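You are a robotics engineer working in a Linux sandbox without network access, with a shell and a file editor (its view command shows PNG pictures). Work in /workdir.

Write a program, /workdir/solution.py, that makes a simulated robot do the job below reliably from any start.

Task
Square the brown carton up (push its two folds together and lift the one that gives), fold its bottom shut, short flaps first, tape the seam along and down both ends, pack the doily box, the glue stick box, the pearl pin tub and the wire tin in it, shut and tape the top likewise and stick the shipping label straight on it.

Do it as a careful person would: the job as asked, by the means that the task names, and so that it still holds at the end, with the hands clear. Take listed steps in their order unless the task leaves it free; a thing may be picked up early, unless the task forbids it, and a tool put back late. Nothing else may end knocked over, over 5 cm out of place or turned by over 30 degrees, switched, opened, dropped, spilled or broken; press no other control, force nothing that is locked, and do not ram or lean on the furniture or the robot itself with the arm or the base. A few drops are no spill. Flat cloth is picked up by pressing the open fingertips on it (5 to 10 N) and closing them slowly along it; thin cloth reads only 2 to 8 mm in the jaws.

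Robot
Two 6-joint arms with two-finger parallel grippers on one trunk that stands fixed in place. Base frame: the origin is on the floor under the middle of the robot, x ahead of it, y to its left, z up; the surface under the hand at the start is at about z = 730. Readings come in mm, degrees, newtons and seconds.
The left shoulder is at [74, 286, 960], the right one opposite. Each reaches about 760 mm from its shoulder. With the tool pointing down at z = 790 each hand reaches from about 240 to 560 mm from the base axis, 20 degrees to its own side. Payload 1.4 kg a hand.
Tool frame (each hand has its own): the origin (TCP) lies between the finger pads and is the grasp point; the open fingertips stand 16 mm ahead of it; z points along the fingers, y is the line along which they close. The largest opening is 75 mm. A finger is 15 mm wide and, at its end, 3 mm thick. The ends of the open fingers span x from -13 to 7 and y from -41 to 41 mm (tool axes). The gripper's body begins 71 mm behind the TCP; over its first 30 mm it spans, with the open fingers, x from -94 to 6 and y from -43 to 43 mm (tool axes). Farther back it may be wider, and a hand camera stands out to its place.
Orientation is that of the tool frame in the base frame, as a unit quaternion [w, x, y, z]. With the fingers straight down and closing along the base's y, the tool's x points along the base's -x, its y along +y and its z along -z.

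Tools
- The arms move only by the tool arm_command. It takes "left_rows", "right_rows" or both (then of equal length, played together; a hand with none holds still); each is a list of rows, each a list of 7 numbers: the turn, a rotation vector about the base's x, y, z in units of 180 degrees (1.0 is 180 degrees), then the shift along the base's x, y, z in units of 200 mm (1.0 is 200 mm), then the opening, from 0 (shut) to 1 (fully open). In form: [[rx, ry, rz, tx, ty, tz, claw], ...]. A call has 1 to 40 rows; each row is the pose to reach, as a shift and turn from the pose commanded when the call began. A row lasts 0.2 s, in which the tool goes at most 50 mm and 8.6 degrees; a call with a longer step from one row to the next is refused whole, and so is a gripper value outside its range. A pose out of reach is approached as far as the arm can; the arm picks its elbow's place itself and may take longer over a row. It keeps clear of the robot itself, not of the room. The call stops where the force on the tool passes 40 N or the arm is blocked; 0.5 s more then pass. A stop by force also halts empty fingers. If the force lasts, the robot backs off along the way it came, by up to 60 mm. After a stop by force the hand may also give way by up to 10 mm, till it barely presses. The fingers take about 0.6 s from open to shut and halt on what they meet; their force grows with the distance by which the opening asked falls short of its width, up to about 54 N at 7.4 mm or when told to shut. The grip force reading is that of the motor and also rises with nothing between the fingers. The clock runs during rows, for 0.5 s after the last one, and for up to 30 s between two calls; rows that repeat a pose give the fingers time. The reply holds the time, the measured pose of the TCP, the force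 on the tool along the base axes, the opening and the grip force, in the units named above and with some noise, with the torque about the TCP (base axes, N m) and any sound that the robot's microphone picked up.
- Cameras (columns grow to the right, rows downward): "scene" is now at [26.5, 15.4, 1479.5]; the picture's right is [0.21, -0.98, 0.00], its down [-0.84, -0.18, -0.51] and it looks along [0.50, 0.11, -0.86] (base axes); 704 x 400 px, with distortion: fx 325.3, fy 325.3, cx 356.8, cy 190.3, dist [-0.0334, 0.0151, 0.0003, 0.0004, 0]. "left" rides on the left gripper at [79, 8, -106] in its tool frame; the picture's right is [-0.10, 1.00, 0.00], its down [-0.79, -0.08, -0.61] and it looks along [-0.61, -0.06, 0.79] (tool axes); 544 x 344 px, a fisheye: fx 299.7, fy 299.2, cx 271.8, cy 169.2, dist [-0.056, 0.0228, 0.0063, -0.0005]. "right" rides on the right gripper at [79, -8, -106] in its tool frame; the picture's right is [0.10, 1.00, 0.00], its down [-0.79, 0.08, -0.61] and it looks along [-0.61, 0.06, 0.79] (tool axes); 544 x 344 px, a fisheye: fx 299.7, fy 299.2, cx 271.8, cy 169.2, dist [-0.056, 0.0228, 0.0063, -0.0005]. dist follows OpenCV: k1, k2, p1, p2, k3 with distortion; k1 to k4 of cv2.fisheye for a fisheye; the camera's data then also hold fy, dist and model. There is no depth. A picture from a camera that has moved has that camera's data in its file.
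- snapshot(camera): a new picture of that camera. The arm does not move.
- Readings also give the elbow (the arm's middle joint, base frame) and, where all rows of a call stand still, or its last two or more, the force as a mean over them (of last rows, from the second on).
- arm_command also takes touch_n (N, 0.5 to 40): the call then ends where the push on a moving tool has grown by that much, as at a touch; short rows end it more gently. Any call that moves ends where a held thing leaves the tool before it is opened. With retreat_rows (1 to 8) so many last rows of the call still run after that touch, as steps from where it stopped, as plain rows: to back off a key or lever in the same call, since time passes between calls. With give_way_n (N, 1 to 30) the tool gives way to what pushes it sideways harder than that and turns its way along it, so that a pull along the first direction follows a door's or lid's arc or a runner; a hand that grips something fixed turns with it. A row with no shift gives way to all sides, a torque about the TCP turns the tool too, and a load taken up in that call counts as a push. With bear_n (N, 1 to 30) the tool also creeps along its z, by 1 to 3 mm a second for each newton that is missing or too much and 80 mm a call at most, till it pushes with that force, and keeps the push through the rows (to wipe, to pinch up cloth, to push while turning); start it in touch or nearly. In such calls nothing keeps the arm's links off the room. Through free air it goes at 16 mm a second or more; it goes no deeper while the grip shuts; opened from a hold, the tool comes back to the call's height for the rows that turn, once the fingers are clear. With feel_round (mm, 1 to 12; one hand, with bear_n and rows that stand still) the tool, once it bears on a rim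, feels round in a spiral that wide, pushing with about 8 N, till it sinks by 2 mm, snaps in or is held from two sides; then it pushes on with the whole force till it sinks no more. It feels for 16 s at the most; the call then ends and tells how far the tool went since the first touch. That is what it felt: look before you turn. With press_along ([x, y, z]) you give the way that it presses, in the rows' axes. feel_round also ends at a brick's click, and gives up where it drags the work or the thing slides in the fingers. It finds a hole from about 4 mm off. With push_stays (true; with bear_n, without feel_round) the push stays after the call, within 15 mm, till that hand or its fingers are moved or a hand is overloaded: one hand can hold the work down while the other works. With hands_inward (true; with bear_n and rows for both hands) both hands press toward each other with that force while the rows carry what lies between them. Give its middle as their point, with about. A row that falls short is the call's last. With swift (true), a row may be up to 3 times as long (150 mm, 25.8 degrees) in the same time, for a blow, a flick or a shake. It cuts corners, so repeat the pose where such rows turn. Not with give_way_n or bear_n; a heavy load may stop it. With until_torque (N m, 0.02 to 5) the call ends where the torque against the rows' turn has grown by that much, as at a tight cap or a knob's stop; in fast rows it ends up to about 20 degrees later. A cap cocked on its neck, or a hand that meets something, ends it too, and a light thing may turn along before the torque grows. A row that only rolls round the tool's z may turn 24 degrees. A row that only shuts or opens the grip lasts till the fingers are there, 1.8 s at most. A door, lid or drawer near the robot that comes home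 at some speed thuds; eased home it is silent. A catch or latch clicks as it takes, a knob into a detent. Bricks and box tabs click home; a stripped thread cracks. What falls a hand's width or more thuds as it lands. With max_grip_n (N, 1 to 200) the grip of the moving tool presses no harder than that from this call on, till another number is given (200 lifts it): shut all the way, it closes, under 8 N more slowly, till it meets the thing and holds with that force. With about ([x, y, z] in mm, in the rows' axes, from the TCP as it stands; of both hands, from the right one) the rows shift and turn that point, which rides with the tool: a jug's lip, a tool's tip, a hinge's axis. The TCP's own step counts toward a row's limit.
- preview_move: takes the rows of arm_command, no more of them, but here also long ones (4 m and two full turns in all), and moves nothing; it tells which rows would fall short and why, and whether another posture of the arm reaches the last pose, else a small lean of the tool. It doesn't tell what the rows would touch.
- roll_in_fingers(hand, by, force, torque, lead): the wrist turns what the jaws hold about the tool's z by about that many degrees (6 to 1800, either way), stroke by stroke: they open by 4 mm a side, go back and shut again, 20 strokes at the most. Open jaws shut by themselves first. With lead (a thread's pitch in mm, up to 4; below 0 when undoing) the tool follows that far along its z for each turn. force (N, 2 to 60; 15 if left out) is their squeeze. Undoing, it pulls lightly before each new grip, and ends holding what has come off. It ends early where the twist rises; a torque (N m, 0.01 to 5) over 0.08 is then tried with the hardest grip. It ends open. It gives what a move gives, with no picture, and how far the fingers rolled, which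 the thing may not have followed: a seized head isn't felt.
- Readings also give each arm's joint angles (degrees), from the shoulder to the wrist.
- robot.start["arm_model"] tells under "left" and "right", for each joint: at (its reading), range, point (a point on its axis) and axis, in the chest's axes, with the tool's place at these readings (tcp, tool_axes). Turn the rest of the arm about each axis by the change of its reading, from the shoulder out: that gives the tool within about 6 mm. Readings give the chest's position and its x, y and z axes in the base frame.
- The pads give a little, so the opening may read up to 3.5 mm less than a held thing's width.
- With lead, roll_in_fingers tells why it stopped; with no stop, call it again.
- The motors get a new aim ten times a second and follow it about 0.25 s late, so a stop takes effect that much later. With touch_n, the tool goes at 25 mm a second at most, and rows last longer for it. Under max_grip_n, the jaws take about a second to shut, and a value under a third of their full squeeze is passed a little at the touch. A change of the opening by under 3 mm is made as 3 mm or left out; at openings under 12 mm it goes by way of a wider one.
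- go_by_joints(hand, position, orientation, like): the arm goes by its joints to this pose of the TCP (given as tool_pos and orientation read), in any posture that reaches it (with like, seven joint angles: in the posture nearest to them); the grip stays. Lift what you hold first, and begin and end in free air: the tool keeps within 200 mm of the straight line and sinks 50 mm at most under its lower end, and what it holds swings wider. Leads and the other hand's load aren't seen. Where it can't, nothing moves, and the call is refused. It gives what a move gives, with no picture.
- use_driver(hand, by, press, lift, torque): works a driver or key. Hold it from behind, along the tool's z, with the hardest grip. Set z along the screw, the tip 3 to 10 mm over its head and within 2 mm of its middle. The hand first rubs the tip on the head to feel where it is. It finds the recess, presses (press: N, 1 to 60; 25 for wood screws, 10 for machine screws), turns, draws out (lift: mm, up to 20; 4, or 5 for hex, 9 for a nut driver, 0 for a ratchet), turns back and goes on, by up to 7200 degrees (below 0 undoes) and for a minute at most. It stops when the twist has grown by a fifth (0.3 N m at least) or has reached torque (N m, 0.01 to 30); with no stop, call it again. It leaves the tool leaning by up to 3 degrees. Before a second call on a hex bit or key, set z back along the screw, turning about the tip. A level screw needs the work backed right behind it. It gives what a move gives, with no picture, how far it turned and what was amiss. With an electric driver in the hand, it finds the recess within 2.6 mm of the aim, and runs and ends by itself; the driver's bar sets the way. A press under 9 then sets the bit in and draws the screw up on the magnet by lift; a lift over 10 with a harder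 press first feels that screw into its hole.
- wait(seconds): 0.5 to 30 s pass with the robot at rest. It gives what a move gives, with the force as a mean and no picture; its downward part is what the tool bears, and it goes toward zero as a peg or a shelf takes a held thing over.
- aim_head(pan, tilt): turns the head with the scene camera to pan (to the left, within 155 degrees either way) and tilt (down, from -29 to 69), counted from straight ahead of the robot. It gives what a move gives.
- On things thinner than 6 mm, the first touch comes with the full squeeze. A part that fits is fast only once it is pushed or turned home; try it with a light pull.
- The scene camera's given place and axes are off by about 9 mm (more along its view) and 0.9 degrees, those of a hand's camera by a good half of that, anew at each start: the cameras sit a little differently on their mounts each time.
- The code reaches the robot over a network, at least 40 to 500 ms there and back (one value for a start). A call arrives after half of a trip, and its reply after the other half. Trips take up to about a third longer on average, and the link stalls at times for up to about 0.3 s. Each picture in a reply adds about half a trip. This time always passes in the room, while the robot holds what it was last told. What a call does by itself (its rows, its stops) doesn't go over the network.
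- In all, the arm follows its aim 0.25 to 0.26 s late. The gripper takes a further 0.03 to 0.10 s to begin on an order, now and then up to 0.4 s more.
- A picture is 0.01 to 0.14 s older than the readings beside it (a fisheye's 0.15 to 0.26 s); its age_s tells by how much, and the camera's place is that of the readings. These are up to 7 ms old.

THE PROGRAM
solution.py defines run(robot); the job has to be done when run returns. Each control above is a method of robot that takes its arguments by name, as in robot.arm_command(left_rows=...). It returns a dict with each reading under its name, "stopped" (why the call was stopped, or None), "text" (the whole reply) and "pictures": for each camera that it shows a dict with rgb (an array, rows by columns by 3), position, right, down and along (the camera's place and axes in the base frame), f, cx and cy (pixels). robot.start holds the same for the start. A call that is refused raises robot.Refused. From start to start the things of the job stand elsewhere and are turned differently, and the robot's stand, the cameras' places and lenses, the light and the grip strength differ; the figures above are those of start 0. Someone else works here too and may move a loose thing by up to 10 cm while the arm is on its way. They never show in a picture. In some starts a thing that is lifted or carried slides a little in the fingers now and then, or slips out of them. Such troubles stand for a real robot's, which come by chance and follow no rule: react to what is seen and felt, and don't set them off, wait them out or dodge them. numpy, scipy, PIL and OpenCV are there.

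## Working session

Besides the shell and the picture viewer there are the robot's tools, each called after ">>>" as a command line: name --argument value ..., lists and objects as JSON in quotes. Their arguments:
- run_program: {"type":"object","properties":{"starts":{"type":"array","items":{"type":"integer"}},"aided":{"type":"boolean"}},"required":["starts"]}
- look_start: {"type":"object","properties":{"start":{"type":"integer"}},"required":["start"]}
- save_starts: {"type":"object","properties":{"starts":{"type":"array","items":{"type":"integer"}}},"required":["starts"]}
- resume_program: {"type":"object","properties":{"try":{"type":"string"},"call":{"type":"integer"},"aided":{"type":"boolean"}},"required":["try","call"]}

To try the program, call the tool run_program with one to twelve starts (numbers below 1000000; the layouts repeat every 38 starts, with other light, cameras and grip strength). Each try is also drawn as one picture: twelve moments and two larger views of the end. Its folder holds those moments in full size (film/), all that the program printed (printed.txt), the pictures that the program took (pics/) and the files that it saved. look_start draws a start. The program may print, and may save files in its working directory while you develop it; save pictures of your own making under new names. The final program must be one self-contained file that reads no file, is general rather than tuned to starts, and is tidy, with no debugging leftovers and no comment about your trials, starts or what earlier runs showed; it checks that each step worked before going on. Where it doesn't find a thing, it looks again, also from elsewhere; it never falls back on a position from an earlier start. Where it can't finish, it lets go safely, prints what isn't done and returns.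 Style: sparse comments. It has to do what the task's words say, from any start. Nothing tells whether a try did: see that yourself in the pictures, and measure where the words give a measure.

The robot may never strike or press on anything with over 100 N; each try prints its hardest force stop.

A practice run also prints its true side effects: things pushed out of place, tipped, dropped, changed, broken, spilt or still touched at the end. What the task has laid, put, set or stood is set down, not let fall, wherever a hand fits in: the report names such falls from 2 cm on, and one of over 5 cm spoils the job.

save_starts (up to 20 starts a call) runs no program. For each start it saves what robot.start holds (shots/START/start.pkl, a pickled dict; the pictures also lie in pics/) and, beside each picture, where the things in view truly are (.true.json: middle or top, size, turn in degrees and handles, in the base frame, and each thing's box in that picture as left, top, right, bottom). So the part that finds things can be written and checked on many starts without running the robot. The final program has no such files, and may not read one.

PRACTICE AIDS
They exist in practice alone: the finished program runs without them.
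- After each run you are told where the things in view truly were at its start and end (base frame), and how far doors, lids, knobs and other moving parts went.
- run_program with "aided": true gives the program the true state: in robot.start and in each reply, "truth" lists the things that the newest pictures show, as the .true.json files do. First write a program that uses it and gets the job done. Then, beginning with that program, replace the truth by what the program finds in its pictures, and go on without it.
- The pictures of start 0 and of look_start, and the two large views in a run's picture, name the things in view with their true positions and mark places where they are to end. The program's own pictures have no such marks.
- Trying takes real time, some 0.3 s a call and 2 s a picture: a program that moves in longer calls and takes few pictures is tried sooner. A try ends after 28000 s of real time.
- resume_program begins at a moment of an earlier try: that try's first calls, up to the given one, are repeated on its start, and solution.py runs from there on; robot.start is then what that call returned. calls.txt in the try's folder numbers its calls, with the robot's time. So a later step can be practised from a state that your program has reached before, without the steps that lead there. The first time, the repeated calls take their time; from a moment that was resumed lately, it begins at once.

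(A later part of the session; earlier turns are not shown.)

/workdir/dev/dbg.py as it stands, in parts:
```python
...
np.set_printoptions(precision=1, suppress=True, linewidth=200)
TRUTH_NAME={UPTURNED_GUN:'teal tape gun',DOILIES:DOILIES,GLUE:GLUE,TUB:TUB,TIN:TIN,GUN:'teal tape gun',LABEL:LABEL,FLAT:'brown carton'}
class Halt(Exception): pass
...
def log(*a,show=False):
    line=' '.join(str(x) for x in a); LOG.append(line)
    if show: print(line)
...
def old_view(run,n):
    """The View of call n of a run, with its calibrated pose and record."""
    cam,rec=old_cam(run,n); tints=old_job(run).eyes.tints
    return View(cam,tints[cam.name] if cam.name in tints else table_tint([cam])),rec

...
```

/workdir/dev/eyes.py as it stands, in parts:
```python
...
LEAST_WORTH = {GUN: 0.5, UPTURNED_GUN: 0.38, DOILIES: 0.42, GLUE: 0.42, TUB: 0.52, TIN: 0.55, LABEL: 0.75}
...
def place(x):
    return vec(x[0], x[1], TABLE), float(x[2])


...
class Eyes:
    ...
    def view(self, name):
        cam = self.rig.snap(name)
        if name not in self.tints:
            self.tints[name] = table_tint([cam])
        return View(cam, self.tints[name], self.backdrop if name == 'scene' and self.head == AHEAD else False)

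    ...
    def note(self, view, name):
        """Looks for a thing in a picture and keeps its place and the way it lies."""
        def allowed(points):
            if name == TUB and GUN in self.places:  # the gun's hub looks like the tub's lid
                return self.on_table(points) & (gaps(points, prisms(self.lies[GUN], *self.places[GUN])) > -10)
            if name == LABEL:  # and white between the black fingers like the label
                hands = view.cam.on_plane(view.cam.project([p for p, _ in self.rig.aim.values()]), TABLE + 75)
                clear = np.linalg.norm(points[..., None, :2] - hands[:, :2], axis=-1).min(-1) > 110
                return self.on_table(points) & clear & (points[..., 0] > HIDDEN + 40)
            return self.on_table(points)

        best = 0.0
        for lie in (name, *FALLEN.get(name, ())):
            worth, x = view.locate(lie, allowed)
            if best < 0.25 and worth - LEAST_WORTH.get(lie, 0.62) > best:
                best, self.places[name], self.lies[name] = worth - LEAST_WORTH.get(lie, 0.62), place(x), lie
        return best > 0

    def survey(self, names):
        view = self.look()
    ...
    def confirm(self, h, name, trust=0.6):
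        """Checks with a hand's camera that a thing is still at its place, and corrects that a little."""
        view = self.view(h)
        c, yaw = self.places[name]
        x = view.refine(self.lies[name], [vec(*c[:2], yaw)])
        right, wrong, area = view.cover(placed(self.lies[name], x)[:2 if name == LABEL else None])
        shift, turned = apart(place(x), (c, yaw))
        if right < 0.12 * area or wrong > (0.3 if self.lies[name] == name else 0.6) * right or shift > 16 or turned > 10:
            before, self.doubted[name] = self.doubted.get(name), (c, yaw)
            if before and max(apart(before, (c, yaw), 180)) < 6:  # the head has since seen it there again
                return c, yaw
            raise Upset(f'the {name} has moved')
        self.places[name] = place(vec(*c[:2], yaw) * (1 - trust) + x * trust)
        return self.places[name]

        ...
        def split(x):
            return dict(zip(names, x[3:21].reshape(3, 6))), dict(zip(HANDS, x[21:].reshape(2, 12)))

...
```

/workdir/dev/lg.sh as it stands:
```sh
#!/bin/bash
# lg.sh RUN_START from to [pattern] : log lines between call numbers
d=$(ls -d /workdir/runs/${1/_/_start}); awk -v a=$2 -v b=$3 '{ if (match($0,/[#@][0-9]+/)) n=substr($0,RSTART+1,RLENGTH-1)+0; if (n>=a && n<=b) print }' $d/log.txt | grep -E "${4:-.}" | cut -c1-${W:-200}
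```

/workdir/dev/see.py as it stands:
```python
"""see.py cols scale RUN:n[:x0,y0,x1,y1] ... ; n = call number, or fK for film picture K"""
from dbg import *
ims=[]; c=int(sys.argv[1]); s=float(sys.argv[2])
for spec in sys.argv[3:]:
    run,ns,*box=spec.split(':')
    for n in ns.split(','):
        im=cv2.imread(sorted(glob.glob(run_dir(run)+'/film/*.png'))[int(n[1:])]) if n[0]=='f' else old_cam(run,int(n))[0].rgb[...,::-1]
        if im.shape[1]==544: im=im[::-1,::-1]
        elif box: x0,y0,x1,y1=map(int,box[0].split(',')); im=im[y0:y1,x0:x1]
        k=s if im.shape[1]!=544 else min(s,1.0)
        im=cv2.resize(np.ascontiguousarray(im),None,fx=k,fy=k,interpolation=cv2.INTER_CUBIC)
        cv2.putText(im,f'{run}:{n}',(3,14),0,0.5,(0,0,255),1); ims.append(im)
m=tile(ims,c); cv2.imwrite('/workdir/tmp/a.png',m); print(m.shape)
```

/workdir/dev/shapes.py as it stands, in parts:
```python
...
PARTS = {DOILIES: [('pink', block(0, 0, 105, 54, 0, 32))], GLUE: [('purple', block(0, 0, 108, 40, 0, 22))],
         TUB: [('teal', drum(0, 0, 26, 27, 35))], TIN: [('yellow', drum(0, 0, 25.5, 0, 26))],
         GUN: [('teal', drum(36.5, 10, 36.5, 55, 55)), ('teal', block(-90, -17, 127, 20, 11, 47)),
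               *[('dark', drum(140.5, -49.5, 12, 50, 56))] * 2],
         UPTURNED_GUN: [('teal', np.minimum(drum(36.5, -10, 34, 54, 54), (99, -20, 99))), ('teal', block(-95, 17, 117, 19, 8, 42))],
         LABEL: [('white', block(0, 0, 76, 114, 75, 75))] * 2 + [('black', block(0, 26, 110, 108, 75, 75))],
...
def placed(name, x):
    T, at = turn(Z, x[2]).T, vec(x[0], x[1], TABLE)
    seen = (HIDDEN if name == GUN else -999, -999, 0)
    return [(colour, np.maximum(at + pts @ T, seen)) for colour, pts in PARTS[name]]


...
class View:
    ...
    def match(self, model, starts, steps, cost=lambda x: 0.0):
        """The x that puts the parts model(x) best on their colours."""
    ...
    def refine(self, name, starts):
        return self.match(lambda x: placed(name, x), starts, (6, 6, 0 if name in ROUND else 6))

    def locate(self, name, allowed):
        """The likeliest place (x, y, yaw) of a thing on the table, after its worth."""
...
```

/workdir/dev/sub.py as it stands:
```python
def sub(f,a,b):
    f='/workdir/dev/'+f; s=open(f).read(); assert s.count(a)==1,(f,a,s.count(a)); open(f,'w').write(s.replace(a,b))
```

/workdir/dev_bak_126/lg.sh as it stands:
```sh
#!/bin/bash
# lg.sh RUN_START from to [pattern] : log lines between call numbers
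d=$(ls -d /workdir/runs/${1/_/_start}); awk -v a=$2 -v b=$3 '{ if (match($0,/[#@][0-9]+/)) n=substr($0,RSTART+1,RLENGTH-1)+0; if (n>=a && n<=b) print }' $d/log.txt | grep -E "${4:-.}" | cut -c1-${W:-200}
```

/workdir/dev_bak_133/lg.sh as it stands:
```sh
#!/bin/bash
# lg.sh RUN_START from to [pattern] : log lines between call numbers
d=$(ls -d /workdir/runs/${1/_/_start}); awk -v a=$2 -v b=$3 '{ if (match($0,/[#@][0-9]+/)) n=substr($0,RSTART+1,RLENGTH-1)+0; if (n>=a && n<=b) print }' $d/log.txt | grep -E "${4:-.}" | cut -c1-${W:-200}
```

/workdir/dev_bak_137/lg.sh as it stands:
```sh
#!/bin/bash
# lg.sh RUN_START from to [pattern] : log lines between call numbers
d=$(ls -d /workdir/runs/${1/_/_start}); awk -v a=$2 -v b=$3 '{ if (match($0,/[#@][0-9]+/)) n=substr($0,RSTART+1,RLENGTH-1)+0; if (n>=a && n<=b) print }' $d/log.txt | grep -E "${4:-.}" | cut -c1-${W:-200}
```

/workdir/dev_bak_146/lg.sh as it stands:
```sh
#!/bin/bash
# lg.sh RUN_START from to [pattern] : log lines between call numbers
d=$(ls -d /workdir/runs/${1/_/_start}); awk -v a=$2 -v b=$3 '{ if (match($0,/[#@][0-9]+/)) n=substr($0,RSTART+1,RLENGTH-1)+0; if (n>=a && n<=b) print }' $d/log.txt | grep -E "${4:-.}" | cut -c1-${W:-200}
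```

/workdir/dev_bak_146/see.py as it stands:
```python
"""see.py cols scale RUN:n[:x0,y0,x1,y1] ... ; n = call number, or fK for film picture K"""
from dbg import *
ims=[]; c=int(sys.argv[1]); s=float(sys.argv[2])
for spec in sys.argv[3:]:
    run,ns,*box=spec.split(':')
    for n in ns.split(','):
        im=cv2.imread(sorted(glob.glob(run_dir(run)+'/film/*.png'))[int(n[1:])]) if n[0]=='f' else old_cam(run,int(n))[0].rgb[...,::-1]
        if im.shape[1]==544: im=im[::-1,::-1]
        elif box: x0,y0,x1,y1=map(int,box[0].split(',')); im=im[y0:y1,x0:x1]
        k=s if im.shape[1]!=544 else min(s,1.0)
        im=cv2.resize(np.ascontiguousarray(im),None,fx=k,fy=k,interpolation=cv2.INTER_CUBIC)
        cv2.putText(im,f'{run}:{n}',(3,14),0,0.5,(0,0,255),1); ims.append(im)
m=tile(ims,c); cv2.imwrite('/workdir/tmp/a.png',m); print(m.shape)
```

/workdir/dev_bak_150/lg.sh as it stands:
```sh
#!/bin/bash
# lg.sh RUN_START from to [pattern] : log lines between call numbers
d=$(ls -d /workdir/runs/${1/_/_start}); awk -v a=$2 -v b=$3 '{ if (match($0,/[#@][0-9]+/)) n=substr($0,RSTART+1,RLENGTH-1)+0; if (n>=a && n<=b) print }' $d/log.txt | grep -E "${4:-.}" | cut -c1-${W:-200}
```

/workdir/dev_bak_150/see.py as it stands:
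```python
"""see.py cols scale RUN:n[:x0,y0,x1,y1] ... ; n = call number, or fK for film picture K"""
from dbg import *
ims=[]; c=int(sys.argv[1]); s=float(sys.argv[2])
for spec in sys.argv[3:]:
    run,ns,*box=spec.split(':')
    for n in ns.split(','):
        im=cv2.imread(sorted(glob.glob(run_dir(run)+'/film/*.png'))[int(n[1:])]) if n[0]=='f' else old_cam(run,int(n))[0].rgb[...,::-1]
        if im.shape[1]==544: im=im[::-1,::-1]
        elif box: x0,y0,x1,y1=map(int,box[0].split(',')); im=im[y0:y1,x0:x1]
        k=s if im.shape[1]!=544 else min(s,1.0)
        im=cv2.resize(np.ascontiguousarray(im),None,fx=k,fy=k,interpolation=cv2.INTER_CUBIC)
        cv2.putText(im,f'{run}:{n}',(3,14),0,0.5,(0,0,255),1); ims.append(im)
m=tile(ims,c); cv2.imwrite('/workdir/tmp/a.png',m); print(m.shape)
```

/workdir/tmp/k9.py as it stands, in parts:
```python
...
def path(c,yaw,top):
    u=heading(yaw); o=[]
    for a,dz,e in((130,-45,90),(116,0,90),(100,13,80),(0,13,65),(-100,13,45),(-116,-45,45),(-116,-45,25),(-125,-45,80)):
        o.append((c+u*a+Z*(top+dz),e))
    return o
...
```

```bash
cd /workdir/dev; W=190 ./lg.sh 150_7010 436 475 | head -50; python3 see.py 2 1.0 150_7010:438,449 132_4033:231 135_4046:433
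```

```text
@436 carton [433.1 -54.9] -45.6 skew 90.4 [90.  90.  60.5 65.8] agree 0.64 err [ 4.3 -2.7] 0.4 -2.3 | c[478, 0, 777] y-46 t90 bbf=90 btf=53 fbf=90 ftf=50 lbf=90 ltf=89 lw=87 rbf=90 rtf=90 0.
== 12 taping the top call 436 t906 | c[478, 0, 777] y-46 t90 bbf=90 btf=53 fbf=90 ftf=50 lbf=90 ltf=89 lw=87 rbf=90 rtf=90 | doily -25,-13,23 y1 t0 | glue -9,45,18 y2 t0 | pearl -7,-8,56 y53
@437 carton [433.1 -55.4] -45.5 skew 90.7 [90.  90.  61.5 65.8] agree 0.64 err [ 4.3 -3.2] 0.5 -2.0 | c[478, 0, 777] y-46 t90 bbf=90 btf=53 fbf=90 ftf=50 lbf=90 ltf=89 lw=87 rbf=90 rtf=90 0.
@438 locate tape gun worth 0.74 [ 444.1 -476.9   60. ] err [-3.9 -0.9] 3.0 0.2s
@438 locate upturned tape gun worth 0.69 [ 409.2 -560.2 -115. ] err [-38.8 -84.2] 8.0 0.1s
@438 parking ((array([ 447.9, -475.9,  730. ]), 56), (array([-60.,  17.,   1.]), array([[ 0.9, -0. ,  0.3],
       [-0. , -1. , -0. ],
       [ 0.3,  0. , -0.9]]))) 2.2s
  #440 take_gun:81<park:168  R [ 450.7 -510.   813.7] F[ 1.9 -1.1 -0.3] o72.0   
  #441 view:37<confirm:128 {'seconds': 0.5} L [ 277.6  409.9 1001.3] F[0.  0.7 0.9] o0.0 R [ 450.1 -510.   813.7] F[0.  0.1 0. ] o72.0   
!! #442 Upset the tape gun has moved confirm:137<take_gun:82
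@442 confirm tape gun the tape gun has moved err [-38.8 -84.2] 8.0
  #443 withdraw:26<attempt:18 {'seconds': 1.5} L [ 277.6  409.9 1001.2] F[ 0.  -1.1 -0.1] o0.0 R [ 450.1 -509.9  813.6] F[-0.1  0.5 -0.2] o72.0   
  #444 withdraw:37<attempt:18 {'max_grip_n': 200} L [ 277.6  409.9 1001.2] F[-0.3  0.8  0.1] o12.0 R [ 450.  -509.9  813.6] F[1.  0.2 1. ] o75.0   
  #445 withdraw:38<attempt:18  L [ 277.6  409.9 1001.2] F[ 0.5 -0.5 -0.4] o12.0 R [ 452.6 -502.1  866.2] F[-0.8  0.3 -1.7] o75.0   
  #446 withdraw:40<attempt:18  R [ 273.5 -433.2  996.7] F[ 1.8 -1.2  1.8] o75.0   
@448 carton [432.5 -54.9] -45.8 skew 90.6 [90.  90.  58.5 64.5] agree 0.64 err [ 3.7 -2.7] 0.2 -2.1 | c[478, 0, 777] y-46 t90 bbf=90 btf=53 fbf=90 ftf=50 lbf=90 ltf=89 lw=87 rbf=90 rtf=90 0.
@449 locate tape gun worth 0.75 [ 447.  -477.8   58.8] err [-1.  -1.8] 1.8 0.2s
@449 locate upturned tape gun worth 0.69 [ 409.2 -560.2 -115. ] err [-38.8 -84.2] 8.0 0.1s
@449 parking ((array([ 447.9, -475.9,  730. ]), 56), (array([-60.,  17.,   1.]), array([[ 0.9, -0. ,  0.3],
       [-0. , -1. , -0. ],
       [ 0.3,  0. , -0.9]]))) 2.1s
  #451 take_gun:81<park:168  R [ 451.2 -510.9  814. ] F[-0.2  0.   0.4] o72.0   
  #452 view:37<confirm:128 {'seconds': 0.5} L [ 277.5  409.9 1001.2] F[-1.3  0.9 -0.3] o12.0 R [ 450.5 -510.3  813.7] F[ 0.1 -0.1 -0.6] o72.0   
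@453 confirm tape gun  err [-38.8 -84.2] 8.0
  #454 take_gun:84<park:168 {'touch_n': 15} R [ 447.7 -512.5  790.7] F[2.2 0.  2.1] o58.9  stopped in row 9 (right hand): touch [line] 
  #455 take_gun:84<park:168 {'touch_n': 15} R [ 445.3 -513.   790.5] F[ 1.7 -0.4  0.3] o55.9  stopped in row 5 (right hand): touch [line] 
!! #455 Upset the hand met something over the gun's handle take_gun:87<park:168
  #456 withdraw:26<attempt:18 {'seconds': 1.5} L [ 277.5  409.9 1001.2] F[ 0.5 -1.  -0.1] o12.0 R [ 445.6 -513.   790.2] F[ 0.8 -0.2  1.5] o55.9   
  #457 withdraw:37<attempt:18 {'max_grip_n': 200} L [ 277.5  409.9 1001.2] F[0.3 0.1 0.4] o24.0 R [ 442.8 -514.9  795. ] F[-0.8  0.  -0.3] o68.0   
  #458 withdraw:38<attempt:18  L [ 277.5  409.9 1001.2] F[-0.2 -0.5 -0.2] o24.0 R [ 445.8 -506.6  846. ] F[ 0.   0.2 -1.3] o68.0   
  #459 withdraw:40<attempt:18  R [ 269.9 -435.1 1002. ] F[ 0.4  0.7 -1.5] o68.0   
  #460 anchor right moved [ 2.6  2.2 -4.2] withdraw:40<attempt:18
@461 carton [433.1 -54.9] -45.6 skew 90.3 [90.  90.  59.5 65.5] agree 0.64 err [ 4.3 -2.7] 0.4 -2.4 | c[478, 0, 777] y-46 t90 bbf=90 btf=53 fbf=90 ftf=50 lbf=90 ltf=89 lw=87 rbf=90 rtf=90 0.
@462 locate tape gun worth 0.75 [ 447.2 -479.3   58.9] err [-0.8 -1.3] 0.9 0.2s
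@462 locate upturned tape gun worth 0.69 [ 406.8 -564.5 -114. ] err [-41.2 -86.5] 8.0 0.1s
@463 carton [433.1 -55.1] -45.4 skew 90.5 [90. 90. 61. 66.] agree 0.64 err [ 4.3 -2.9] 0.6 -2.2 | c[478, 0, 777] y-46 t90 bbf=90 btf=53 fbf=90 ftf=50 lbf=90 ltf=89 lw=87 rbf=90 rtf=90 0.1s
  #464 take_gun:81<tape_seam:190  R [ 442.6 -527.2  819.1] F[-0.7  0.   0.4] o71.0   
  #465 view:37<confirm:128 {'seconds': 0.5} L [ 277.5  409.9 1001.2] F[ 0.6 -0.1  1. ] o24.0 R [ 442.4 -527.   819.1] F[-0.5  1.   0.7] o71.0   
@466 confirm tape gun  err [-1.2 -2.1] -0.2
  #467 take_gun:84<tape_seam:190 {'touch_n': 15} R [ 439.1 -525.3  763.3] F[-1.6  0.8 -0.1] o56.1   
  #468 take_gun:88<tape_seam:190 {'max_grip_n': 200} R [ 439.5 -525.5  763.4] F[-0.1  1.2 -0.3] o21.8   
  #469 take_gun:95<tape_seam:190  R [ 442.2 -524.7  836.4] F[ 2.3 -1.8 -4.5] o21.8   
  #470 tape:173<tape_seam:191  R [ 442.  -522.8  906.6] F[ 3.3 -2.8 -5. ] o21.8   
  #471 tape:174<tape_seam:191  L [383.8  -2.8 972.1] F[-2.   1.9 -0.4] o55.6   
@472 expect [0.2 0.2 0. ] c[478, 0, 777] y-46 t90 bbf=90 btf=53 fbf=90 ftf=50 lbf=90 ltf=89 lw=87 rbf=90 rtf=90
  #473 tape:177<tape_seam:191  L [386.5  -1.3 898.6] F[ 1.  -0.1  0. ] o71.2   
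  #474 tape:178<tape_seam:191  L [375.1   2.8 838.4] F[-0.1 -0.4 12.9] o54.8   
  #475 bear:60<tape:179 {'seconds': 0.5} L [375.1   2.8 838.4] F[-0.1 -0.6 12. ] o54.8 R [ 442.  -522.9  906.7] F[ 0.7  0.  -4.6] o21.8   
(800, 1408, 3)
```

View /workdir/tmp/a.png

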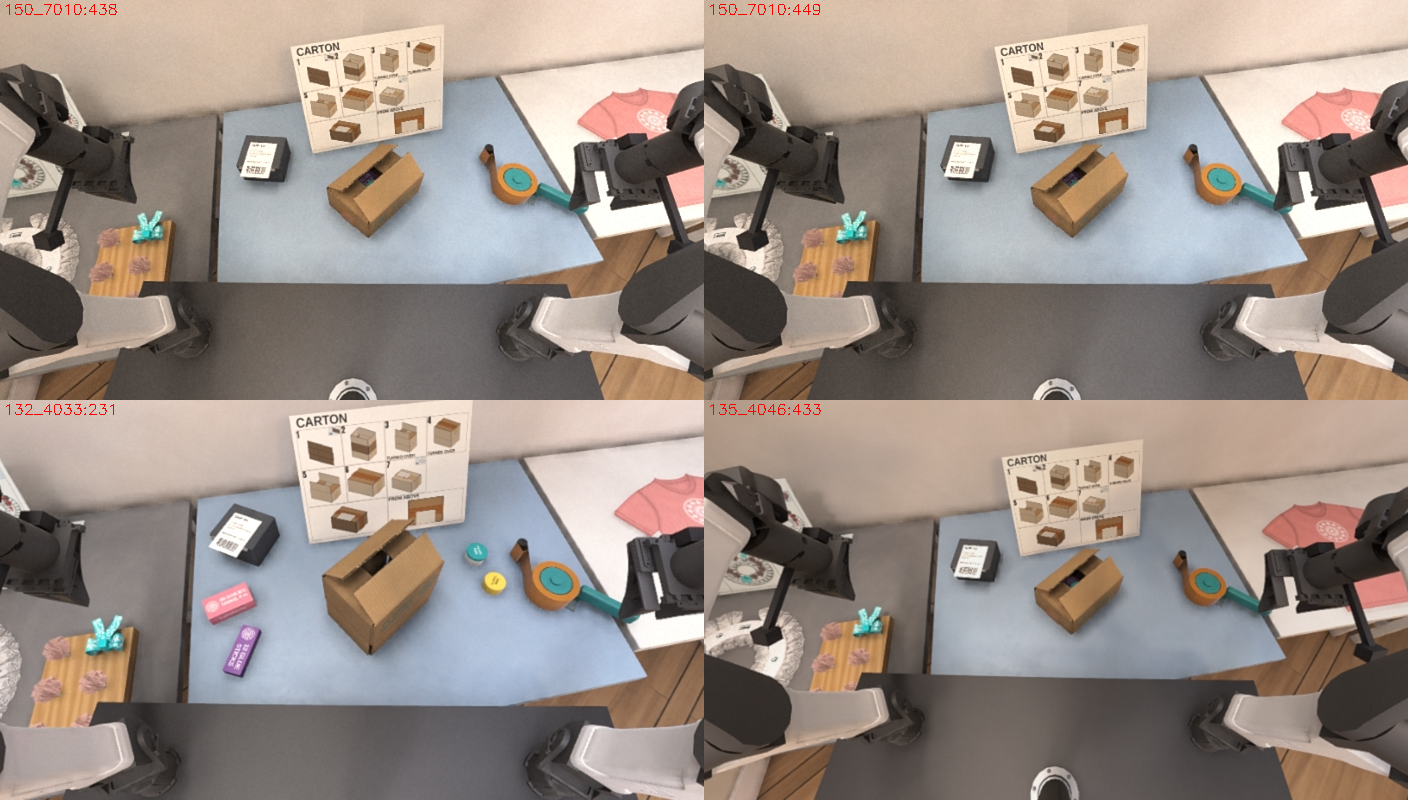

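```bash
cd /workdir/dev; python3 - <<'E'
from sub import sub
sub('eyes.py',"""        best = 0.0
        for lie in (name, *FALLEN.get(name, ())):
            worth, x = view.locate(lie, allowed)
            if best < 0.25 and worth - LEAST_WORTH.get(lie, 0.62) > best:
                best, self.places[name], self.lies[name] = worth - LEAST_WORTH.get(lie, 0.62), place(x), lie
        return best > 0
""","""        for lie in (name, *FALLEN.get(name, ())):
            worth, x = view.locate(lie, allowed)
            if worth > LEAST_WORTH.get(lie, 0.62):
                self.places[name], self.lies[name] = place(x), lie
                return True
        return False
""")
sub('eyes.py',"placed(self.lies[name], x)[:2 if name == LABEL else None])","placed(self.lies[name], x)[:2])")
E
cat > /workdir/tmp/gunconf.py <<'E'
import sys; sys.path.insert(0,'/workdir/dev')
from dbg import *
import shapes
full=list(PARTS[GUN]); out=[]
for f in sorted(glob.glob('/workdir/runs/1[45][0-9]_*/log.txt')):
    run=f.split('/')[-2].replace('_start','_')
    for l in open(f):
        m=re.match(r'@(\d+) confirm tape gun  err',l)
        if not m: continue
        v,rec=old_view(run,int(m[1])); t=rec['truth'].get('teal tape gun')
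        if not t or t['tilt']>10: continue
        tr=vec(*t['centre'][:2],t['yaw']); r=[]
        for parts in (full[:2],full):
            PARTS[GUN]=parts; r.append(v.refine(GUN,[tr+vec(3,3,1)])-tr)
        out.append(r)
        if np.abs(r[0]-r[1]).max()>3: print(run,m[1],*r)
out=np.array(out); print(len(out),out.mean(0),out.std(0),np.abs(out).max(0))
E
time python3 /workdir/tmp/gunconf.py
```

```text
140_4062 610 [ 3.6 -3.4  0.6] [7.7 7.1 1. ]
142_5022 569 [7.3 3.8 1. ] [13.7 13.3  1. ]
149_6081 212 [3.8 0.8 1. ] [9.2 3.  1. ]
150_7006 272 [-1.5  3.8 -5.8] [-2.2 -0.2  0.2]
150_7006 302 [-0.4  3.  -3.1] [0.  0.  0.2]
150_7006 331 [ 0.   5.2 -5.8] [-1.1  0.8  1. ]
131 [[2.3 2.  0.5]
 [2.4 2.1 0.6]] [[4.4 3.1 1.2]
 [4.5 3.2 0.8]] [[19.9  7.9  8.1]
 [19.9 13.3  6.4]]
real	0m15.686s
user	0m14.876s
sys	0m0.504s
```

```bash
cd /workdir/dev; W=200 ./lg.sh 150_7002 335 420 | grep -v "^@.*carton" | head -120
```

```text
  #338 stand_up:202<turn_over:221  L [295.6 -83.2 903.7] F[-0.6 -1.9  0. ] o75.0   
@339 expect [ 0.  -0.6 -0.2] c[424, -31, 875] y-43 t180 bbf=90 fbf=90 lbf=90 lw=87 rbf=91
  #340 stand_up:204<turn_over:221  L [366.  -82.9 873.5] F[-0.8  1.4  1.6] o75.0   
  #341 stand_up:205<turn_over:221 {'max_grip_n': 30} L [418.5 -21.3 915.9] F[ 0.4  0.1 -2.2] o26.9   
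  #342 stand_up:206<turn_over:221 {'max_grip_n': 30} L [418.3 -22.1 917. ] F[-0.2 -0.1  0.7] o2.8   
  #343 stand_up:207<turn_over:221  L [392.9  71.1 902.9] F[-1.7  1.3 -1.1] o2.8   
  #344 touch_down:53<stand_up:209 {'touch_n': 6} L [397.7  69.4 855.3] F[-0.3  0.  -0.4] o2.8  stopped in row 15 (left hand): touch [line] 
  #345 stand_up:210<turn_over:221 {'max_grip_n': 200} L [397.1  69.4 855.4] F[-0.5  0.2 -0.1] o49.6   
  #346 stand_up:211<turn_over:221  L [374.3  91.7 908.1] F[ 0.3 -0.5 -1. ] o49.6   
  #347 turn_over:224<attempt:15  L [272.5 405.2 998.1] F[-1.9 -1.7 -1.8] o49.6   
== 7 packing the glue stick box call 349 t701 | c[407, 51, 777] y-45 t90 bbf=90 fbf=90 lbf=90 lw=87 rbf=90
@351 locate glue stick box worth 0.91 [ 268.4  295.9 -101.7] err [ 6.4 -2.1] -0.7 0.0s
  #352 take:61<pack:236  L [263.2 311.5 799.7] F[ 0.  -0.1  0.8] o72.5   
  #353 view:37<confirm:128 {'seconds': 0.5} L [263.1 311.4 799.7] F[-0.6 -0.8  1.1] o72.5 R [ 272.7 -431.7  996.7] F[ 0.9 -1.1 -0.3] o0.0   
@354 confirm glue stick box  err [ 6.2 -2.8] -1.0
  #355 pick:71<take:64 {'touch_n': 12} L [266.  311.6 753.2] F[-0.2 -0.6  1.1] o62.2   
  #356 pick:75<take:64 {'max_grip_n': 7} L [265.9 311.7 752.6] F[ 1.   0.4 -0.2] o39.5   
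  #357 pick:76<take:64 {'max_grip_n': 18} L [265.7 311.7 752.6] F[ 0.   0.  -0.5] o39.2   
  #358 pick:82<take:64  L [265.4 311.9 777.1] F[-0.2 -0.2 -0.9] o39.2   
  #359 HEARD thud stow:187<pack:241
  #359 stow:187<pack:241  L [270.4 301.  956.6] F[-0.9  0.2 -1.1] o37.5  stopped in row 8 (left hand): the held thing left the tool; the commanded pose is now the measured one 
!! #359 Upset stopped in row 8 (left hand): the held thing left the tool; the commanded pose is now the measured one stow:187<pack:241
  #360 withdraw:26<attempt:18 {'seconds': 1.5} L [270.3 300.8 956.5] F[0.1 0.5 0.3] o0.0 R [ 272.6 -431.7  996.7] F[ 0.4 -0.9  0.2] o0.0   
  #361 withdraw:37<attempt:18 {'max_grip_n': 200} L [270.3 300.8 956.5] F[-0.7 -0.3  0.5] o12.0 R [ 272.6 -431.7  996.7] F[-0.2 -0.1 -0.1] o12.0   
  #362 withdraw:38<attempt:18  L [ 269.   302.2 1008.5] F[1.3 0.5 1.2] o12.0 R [ 272.6 -431.7  996.7] F[-0.8  0.  -0.6] o12.0   
  #363 withdraw:40<attempt:18  L [ 273.1  403.7 1000.6] F[-0.8 -1.5 -1.6] o12.0   
@366 locate glue stick box worth 0.84 [352.8 309.3 -16.2] err [21.8 10.3] 20.8 TILT 93 0.1s
@367 locate glue stick box worth 0.84 [355.  309.7 -14.7] err [24.  10.7] 22.3 TILT 93 0.1s
@367 drag_plan None 1.1s
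@367 drag_plan None 1.3s
@367 drag_plan ('left', array([[-0.6,  0.8,  0. ],
       [ 0.8,  0.6,  0. ],
       [ 0. ,  0. , -1. ]]), array([314.4, 320.3, 752. ]), array([-60.,   0.,   0.])) 0.3s
  #368 drag:109<draw_out:163  L [308.  325.2 853. ] F[-1.1 -0.8  2. ] o74.5   
  #369 view:37<confirm:128 {'seconds': 0.5} L [308.  325.2 852.5] F[-0.3 -1.   0.2] o74.5 R [ 272.6 -431.7  996.7] F[0.9 0.1 0.1] o12.0   
!! #370 Upset the glue stick box has moved confirm:137<drag:111
@370 confirm glue stick box the glue stick box has moved err [24.  10.7] 22.3 TILT 93
  #371 withdraw:26<attempt:18 {'seconds': 1.5} L [307.9 325.3 852.5] F[-0.5  0.6 -0.7] o74.5 R [ 272.6 -431.7  996.7] F[ 1.5  0.4 -0.2] o12.0   
  #372 withdraw:37<attempt:18 {'max_grip_n': 200} L [308.3 326.  853.3] F[ 0.  -0.1 -0.5] o74.5 R [ 272.6 -431.7  996.7] F[ 0.1  0.1 -0.6] o24.1   
  #373 withdraw:38<attempt:18  L [308.4 325.1 906.5] F[ 0.4 -0.2 -0.5] o74.5 R [ 272.6 -431.7  996.7] F[1.2 0.1 0.1] o24.1   
  #374 withdraw:40<attempt:18  L [273.4 405.2 999.4] F[-1.   0.  -0.9] o74.5   
@377 locate glue stick box worth 0.85 [352.9 309.5 -16.2] err [21.9 10.5] 20.8 TILT 93 0.0s
@378 locate glue stick box worth 0.85 [353.  309.5 -16.2] err [22.  10.5] 20.8 TILT 93 0.0s
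  #379 take:61<relocate:149  L [324.8 317.2 782.5] F[ 0.3 -1.4  2.1] o74.5   
  #380 view:37<confirm:128 {'seconds': 0.5} L [324.7 317.2 782.4] F[-0.5 -0.2  0.7] o74.5 R [ 272.5 -431.7  996.7] F[ 0.5  0.1 -0.2] o24.1   
@381 confirm glue stick box  err [22.  10.5] 20.8 TILT 93
  #382 pick:71<take:64 {'touch_n': 12} L [324.8 317.4 742.6] F[0.4 0.  0.3] o61.6   
  #383 pick:75<take:64 {'max_grip_n': 7} L [326.3 317.2 743.2] F[-1.5 -0.1 -0.6] o21.8   
  #384 pick:76<take:64 {'max_grip_n': 18} L [326.  317.5 743. ] F[ 0.2 -0.6  0.6] o21.6   
!! #384 Upset the glue stick box isn't in the fingers pick:78<take:64
  #385 withdraw:26<attempt:18 {'seconds': 1.5} L [325.9 317.6 743. ] F[ 1.1 -0.2  0.2] o21.6 R [ 272.5 -431.7  996.7] F[-0.8 -0.1 -1. ] o24.1   
  #386 withdraw:37<attempt:18 {'max_grip_n': 200} L [326.1 317.6 743.1] F[-1.4  0.2 -1.4] o33.6 R [ 272.9 -431.6  996.7] F[-0.2 -0.8  0.2] o36.1   
  ? #387 withdraw:38<attempt:18 margin 9 gap 999 plate 2
  #387 withdraw:38<attempt:18  L [317.6 320.7 771.4] F[ 1.1 -1.1 -2.3] o33.6 R [ 272.9 -431.6  996.7] F[-0.1 -0.6  0.1] o36.1   {'left hand out of reach, approached as far as the arm can': "row 4 (row
  #388 withdraw:38<attempt:18  L [317.6 320.7 771.4] F[ 1.1 -0.2 -2.5] o33.6 R [ 272.9 -431.6  996.7] F[-0.2 -1.5  0.6] o36.1   {'left hand out of reach, approached as far as the arm can': "row 1 (row
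!! #388 Upset row 1 (row 1: the arm would meet the robot's body; short by 11.0 mm and 0.0 degrees) withdraw:38<attempt:18
  #389 withdraw:26<attempt:18 {'seconds': 1.5} L [317.5 320.7 771.4] F[ 0.2 -0.3 -0.9] o33.6 R [ 272.9 -431.6  996.7] F[-0.2 -1.   0. ] o36.1   
  #390 withdraw:37<attempt:18 {'max_grip_n': 200} L [317.8 320.5 772.1] F[ 1.   0.5 -1.5] o45.4 R [ 272.8 -431.6  996.6] F[ 0.  -0.1  0.2] o47.9   
  ? #391 withdraw:38<attempt:18 margin 9 gap 999 plate -7
  #391 withdraw:38<attempt:18  L [316.9 321.1 775. ] F[-0.2 -1.  -1.7] o45.4 R [ 272.8 -431.6  996.6] F[-0.1 -0.6  0.5] o47.9   {'left hand out of reach, approached as far as the arm can': "row 1 (row
  #392 withdraw:38<attempt:18  L [316.9 321.1 775. ] F[-0.5  1.  -1.3] o45.4 R [ 272.8 -431.6  996.6] F[ 0.5 -1.1  0.7] o47.9   {'left hand out of reach, approached as far as the arm can': "row 1 (row
!! #392 Upset row 1 (row 1: the arm would meet the robot's body; short by 12.0 mm and 0.0 degrees) withdraw:38<attempt:18
  #393 withdraw:26<attempt:18 {'seconds': 1.5} L [316.8 321.1 775. ] F[ 1.  -0.5 -1.2] o45.4 R [ 272.8 -431.6  996.6] F[-0.1  0.  -0.5] o47.9   
  #394 withdraw:37<attempt:18 {'max_grip_n': 200} L [316.8 321.1 774.9] F[ 0.5 -0.2 -0.8] o57.4 R [ 272.8 -431.6  996.6] F[-0.3 -0.4 -0.1] o59.9   
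  ? #395 withdraw:38<attempt:18 margin 9 gap 999 plate -8
  #395 withdraw:38<attempt:18  L [316.8 321.1 774.9] F[ 0.3  0.  -0.5] o57.4 R [ 272.8 -431.6  996.6] F[0.3 0.2 1. ] o59.9   {'left hand out of reach, approached as far as the arm can': "row 1 (row 1:
  #396 withdraw:38<attempt:18  L [316.8 321.1 774.9] F[ 0.9 -1.5 -0.1] o57.4 R [ 272.8 -431.6  996.6] F[ 0.4  0.5 -0.2] o59.9   {'left hand out of reach, approached as far as the arm can': "row 1 (row
!! #396 Upset row 1 (row 1: the arm would meet the robot's body; short by 15.0 mm and 0.0 degrees) withdraw:38<attempt:18
@398 locate glue stick box worth 0.00 [0. 0. 0.] err [-335. -319.] 16.0 TILT 84 0.0s
  #399 look_in:200<packed:205  L [336.7  35.1 946.5] F[-2.3  1.9 -0.1] o75.0   
  #400 view:37<look_in:201 {'seconds': 0.5} L [337.2  34.2 946.9] F[-1.4  1.1 -0.9] o75.0 R [ 272.5 -432.5  996.8] F[ 0.2  1.2 -0.5] o59.9   
  #402 packed:206<pack:232  L [ 274.6  405.9 1001.7] F[-0.9 -1.3 -1.8] o75.0   
@403 packed False 0.1s
@404 locate glue stick box worth 0.96 [339.3 290.4 167.9] err [15.3  5.4] 12.9 TILT 156 0.0s
@405 locate glue stick box worth 0.96 [339.3 290.3 167.8] err [15.3  5.3] 12.8 TILT 156 0.0s
@405 drag_plan None 0.9s
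@405 drag_plan None 1.1s
@405 drag_plan ('left', array([[-0.5,  0.9,  0. ],
       [ 0.9,  0.5,  0. ],
       [ 0. ,  0. , -1. ]]), array([298.3, 299.2, 752. ]), array([-56.4, -20.5,   0. ])) 0.3s
  #406 drag:109<draw_out:163  L [291.3 303.9 852.6] F[-0.2  0.3  0.7] o75.0   
  #407 view:37<confirm:128 {'seconds': 0.5} L [291.2 304.  852.6] F[0.  0.  1.3] o75.0 R [ 272.6 -432.6  996.9] F[-0.8  0.2  0.2] o59.9   
!! #408 Upset the glue stick box has moved confirm:137<drag:111
@408 confirm glue stick box the glue stick box has moved err [15.3  5.3] 12.8 TILT 156
  #409 withdraw:26<attempt:18 {'seconds': 1.5} L [291.1 304.  852.5] F[-0.5  0.   0.1] o75.0 R [ 272.6 -432.6  997. ] F[ 0.3 -0.4  0.7] o59.9   
  #410 withdraw:37<attempt:18 {'max_grip_n': 200} L [291.  304.1 852.6] F[-0.1  0.1 -0.4] o75.0 R [ 272.6 -432.6  997. ] F[0.4 0.2 0.2] o72.0   
  #411 withdraw:38<attempt:18  L [290.9 304.  907.4] F[-0.8 -0.5 -1.7] o75.0 R [ 272.6 -432.6  997. ] F[ 0.9 -0.7 -0.5] o72.0   
  #412 withdraw:40<attempt:18  L [ 273.8  405.5 1000.8] F[-1.8 -1.6 -1.4] o75.0   
  #415 go:322<carry:328  L [274.9  69.4 958.7] F[0.6 0.  1.3] o0.0 R [ 471.2 -126.2  962.4] F[-2.8  0.1 -0.9] o0.0   
@416 expect [-2.2 -1.1  0.9] c[411, 26, 777] y-42 t90 bbf=90 fbf=90 lbf=90 lw=87 rbf=90
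  #417 go:322<carry:330  L [277.8  63.9 786.7] F[-0.5 -0.3  1.2] o0.0 R [ 464.8 -122.1  793.4] F[-0.4 -0.6  3. ] o0.0   
  #418 go:322<carry:331  L [296.6  50.3 788.1] F[-9.1  7.4  1.6] o0.0 R [ 447.9 -105.2  793.7] F[ 6.3 -5.7  0.1] o0.0   
  #419 go:322<carry:332  L [282.5  85.4 789. ] F[-7.8  5.4  0.3] o0.0 R [427.4 -76.8 793.2] F[ 8.1 -5.6 -1.9] o0.0   
  #420 go:322<carry:333  L [264.1 101.7 786.2] F[ 0.9 -0.2 -0.6] o0.0 R [444.6 -94.5 792.6] F[-1.9  0.8 -0.8] o0.0   
```

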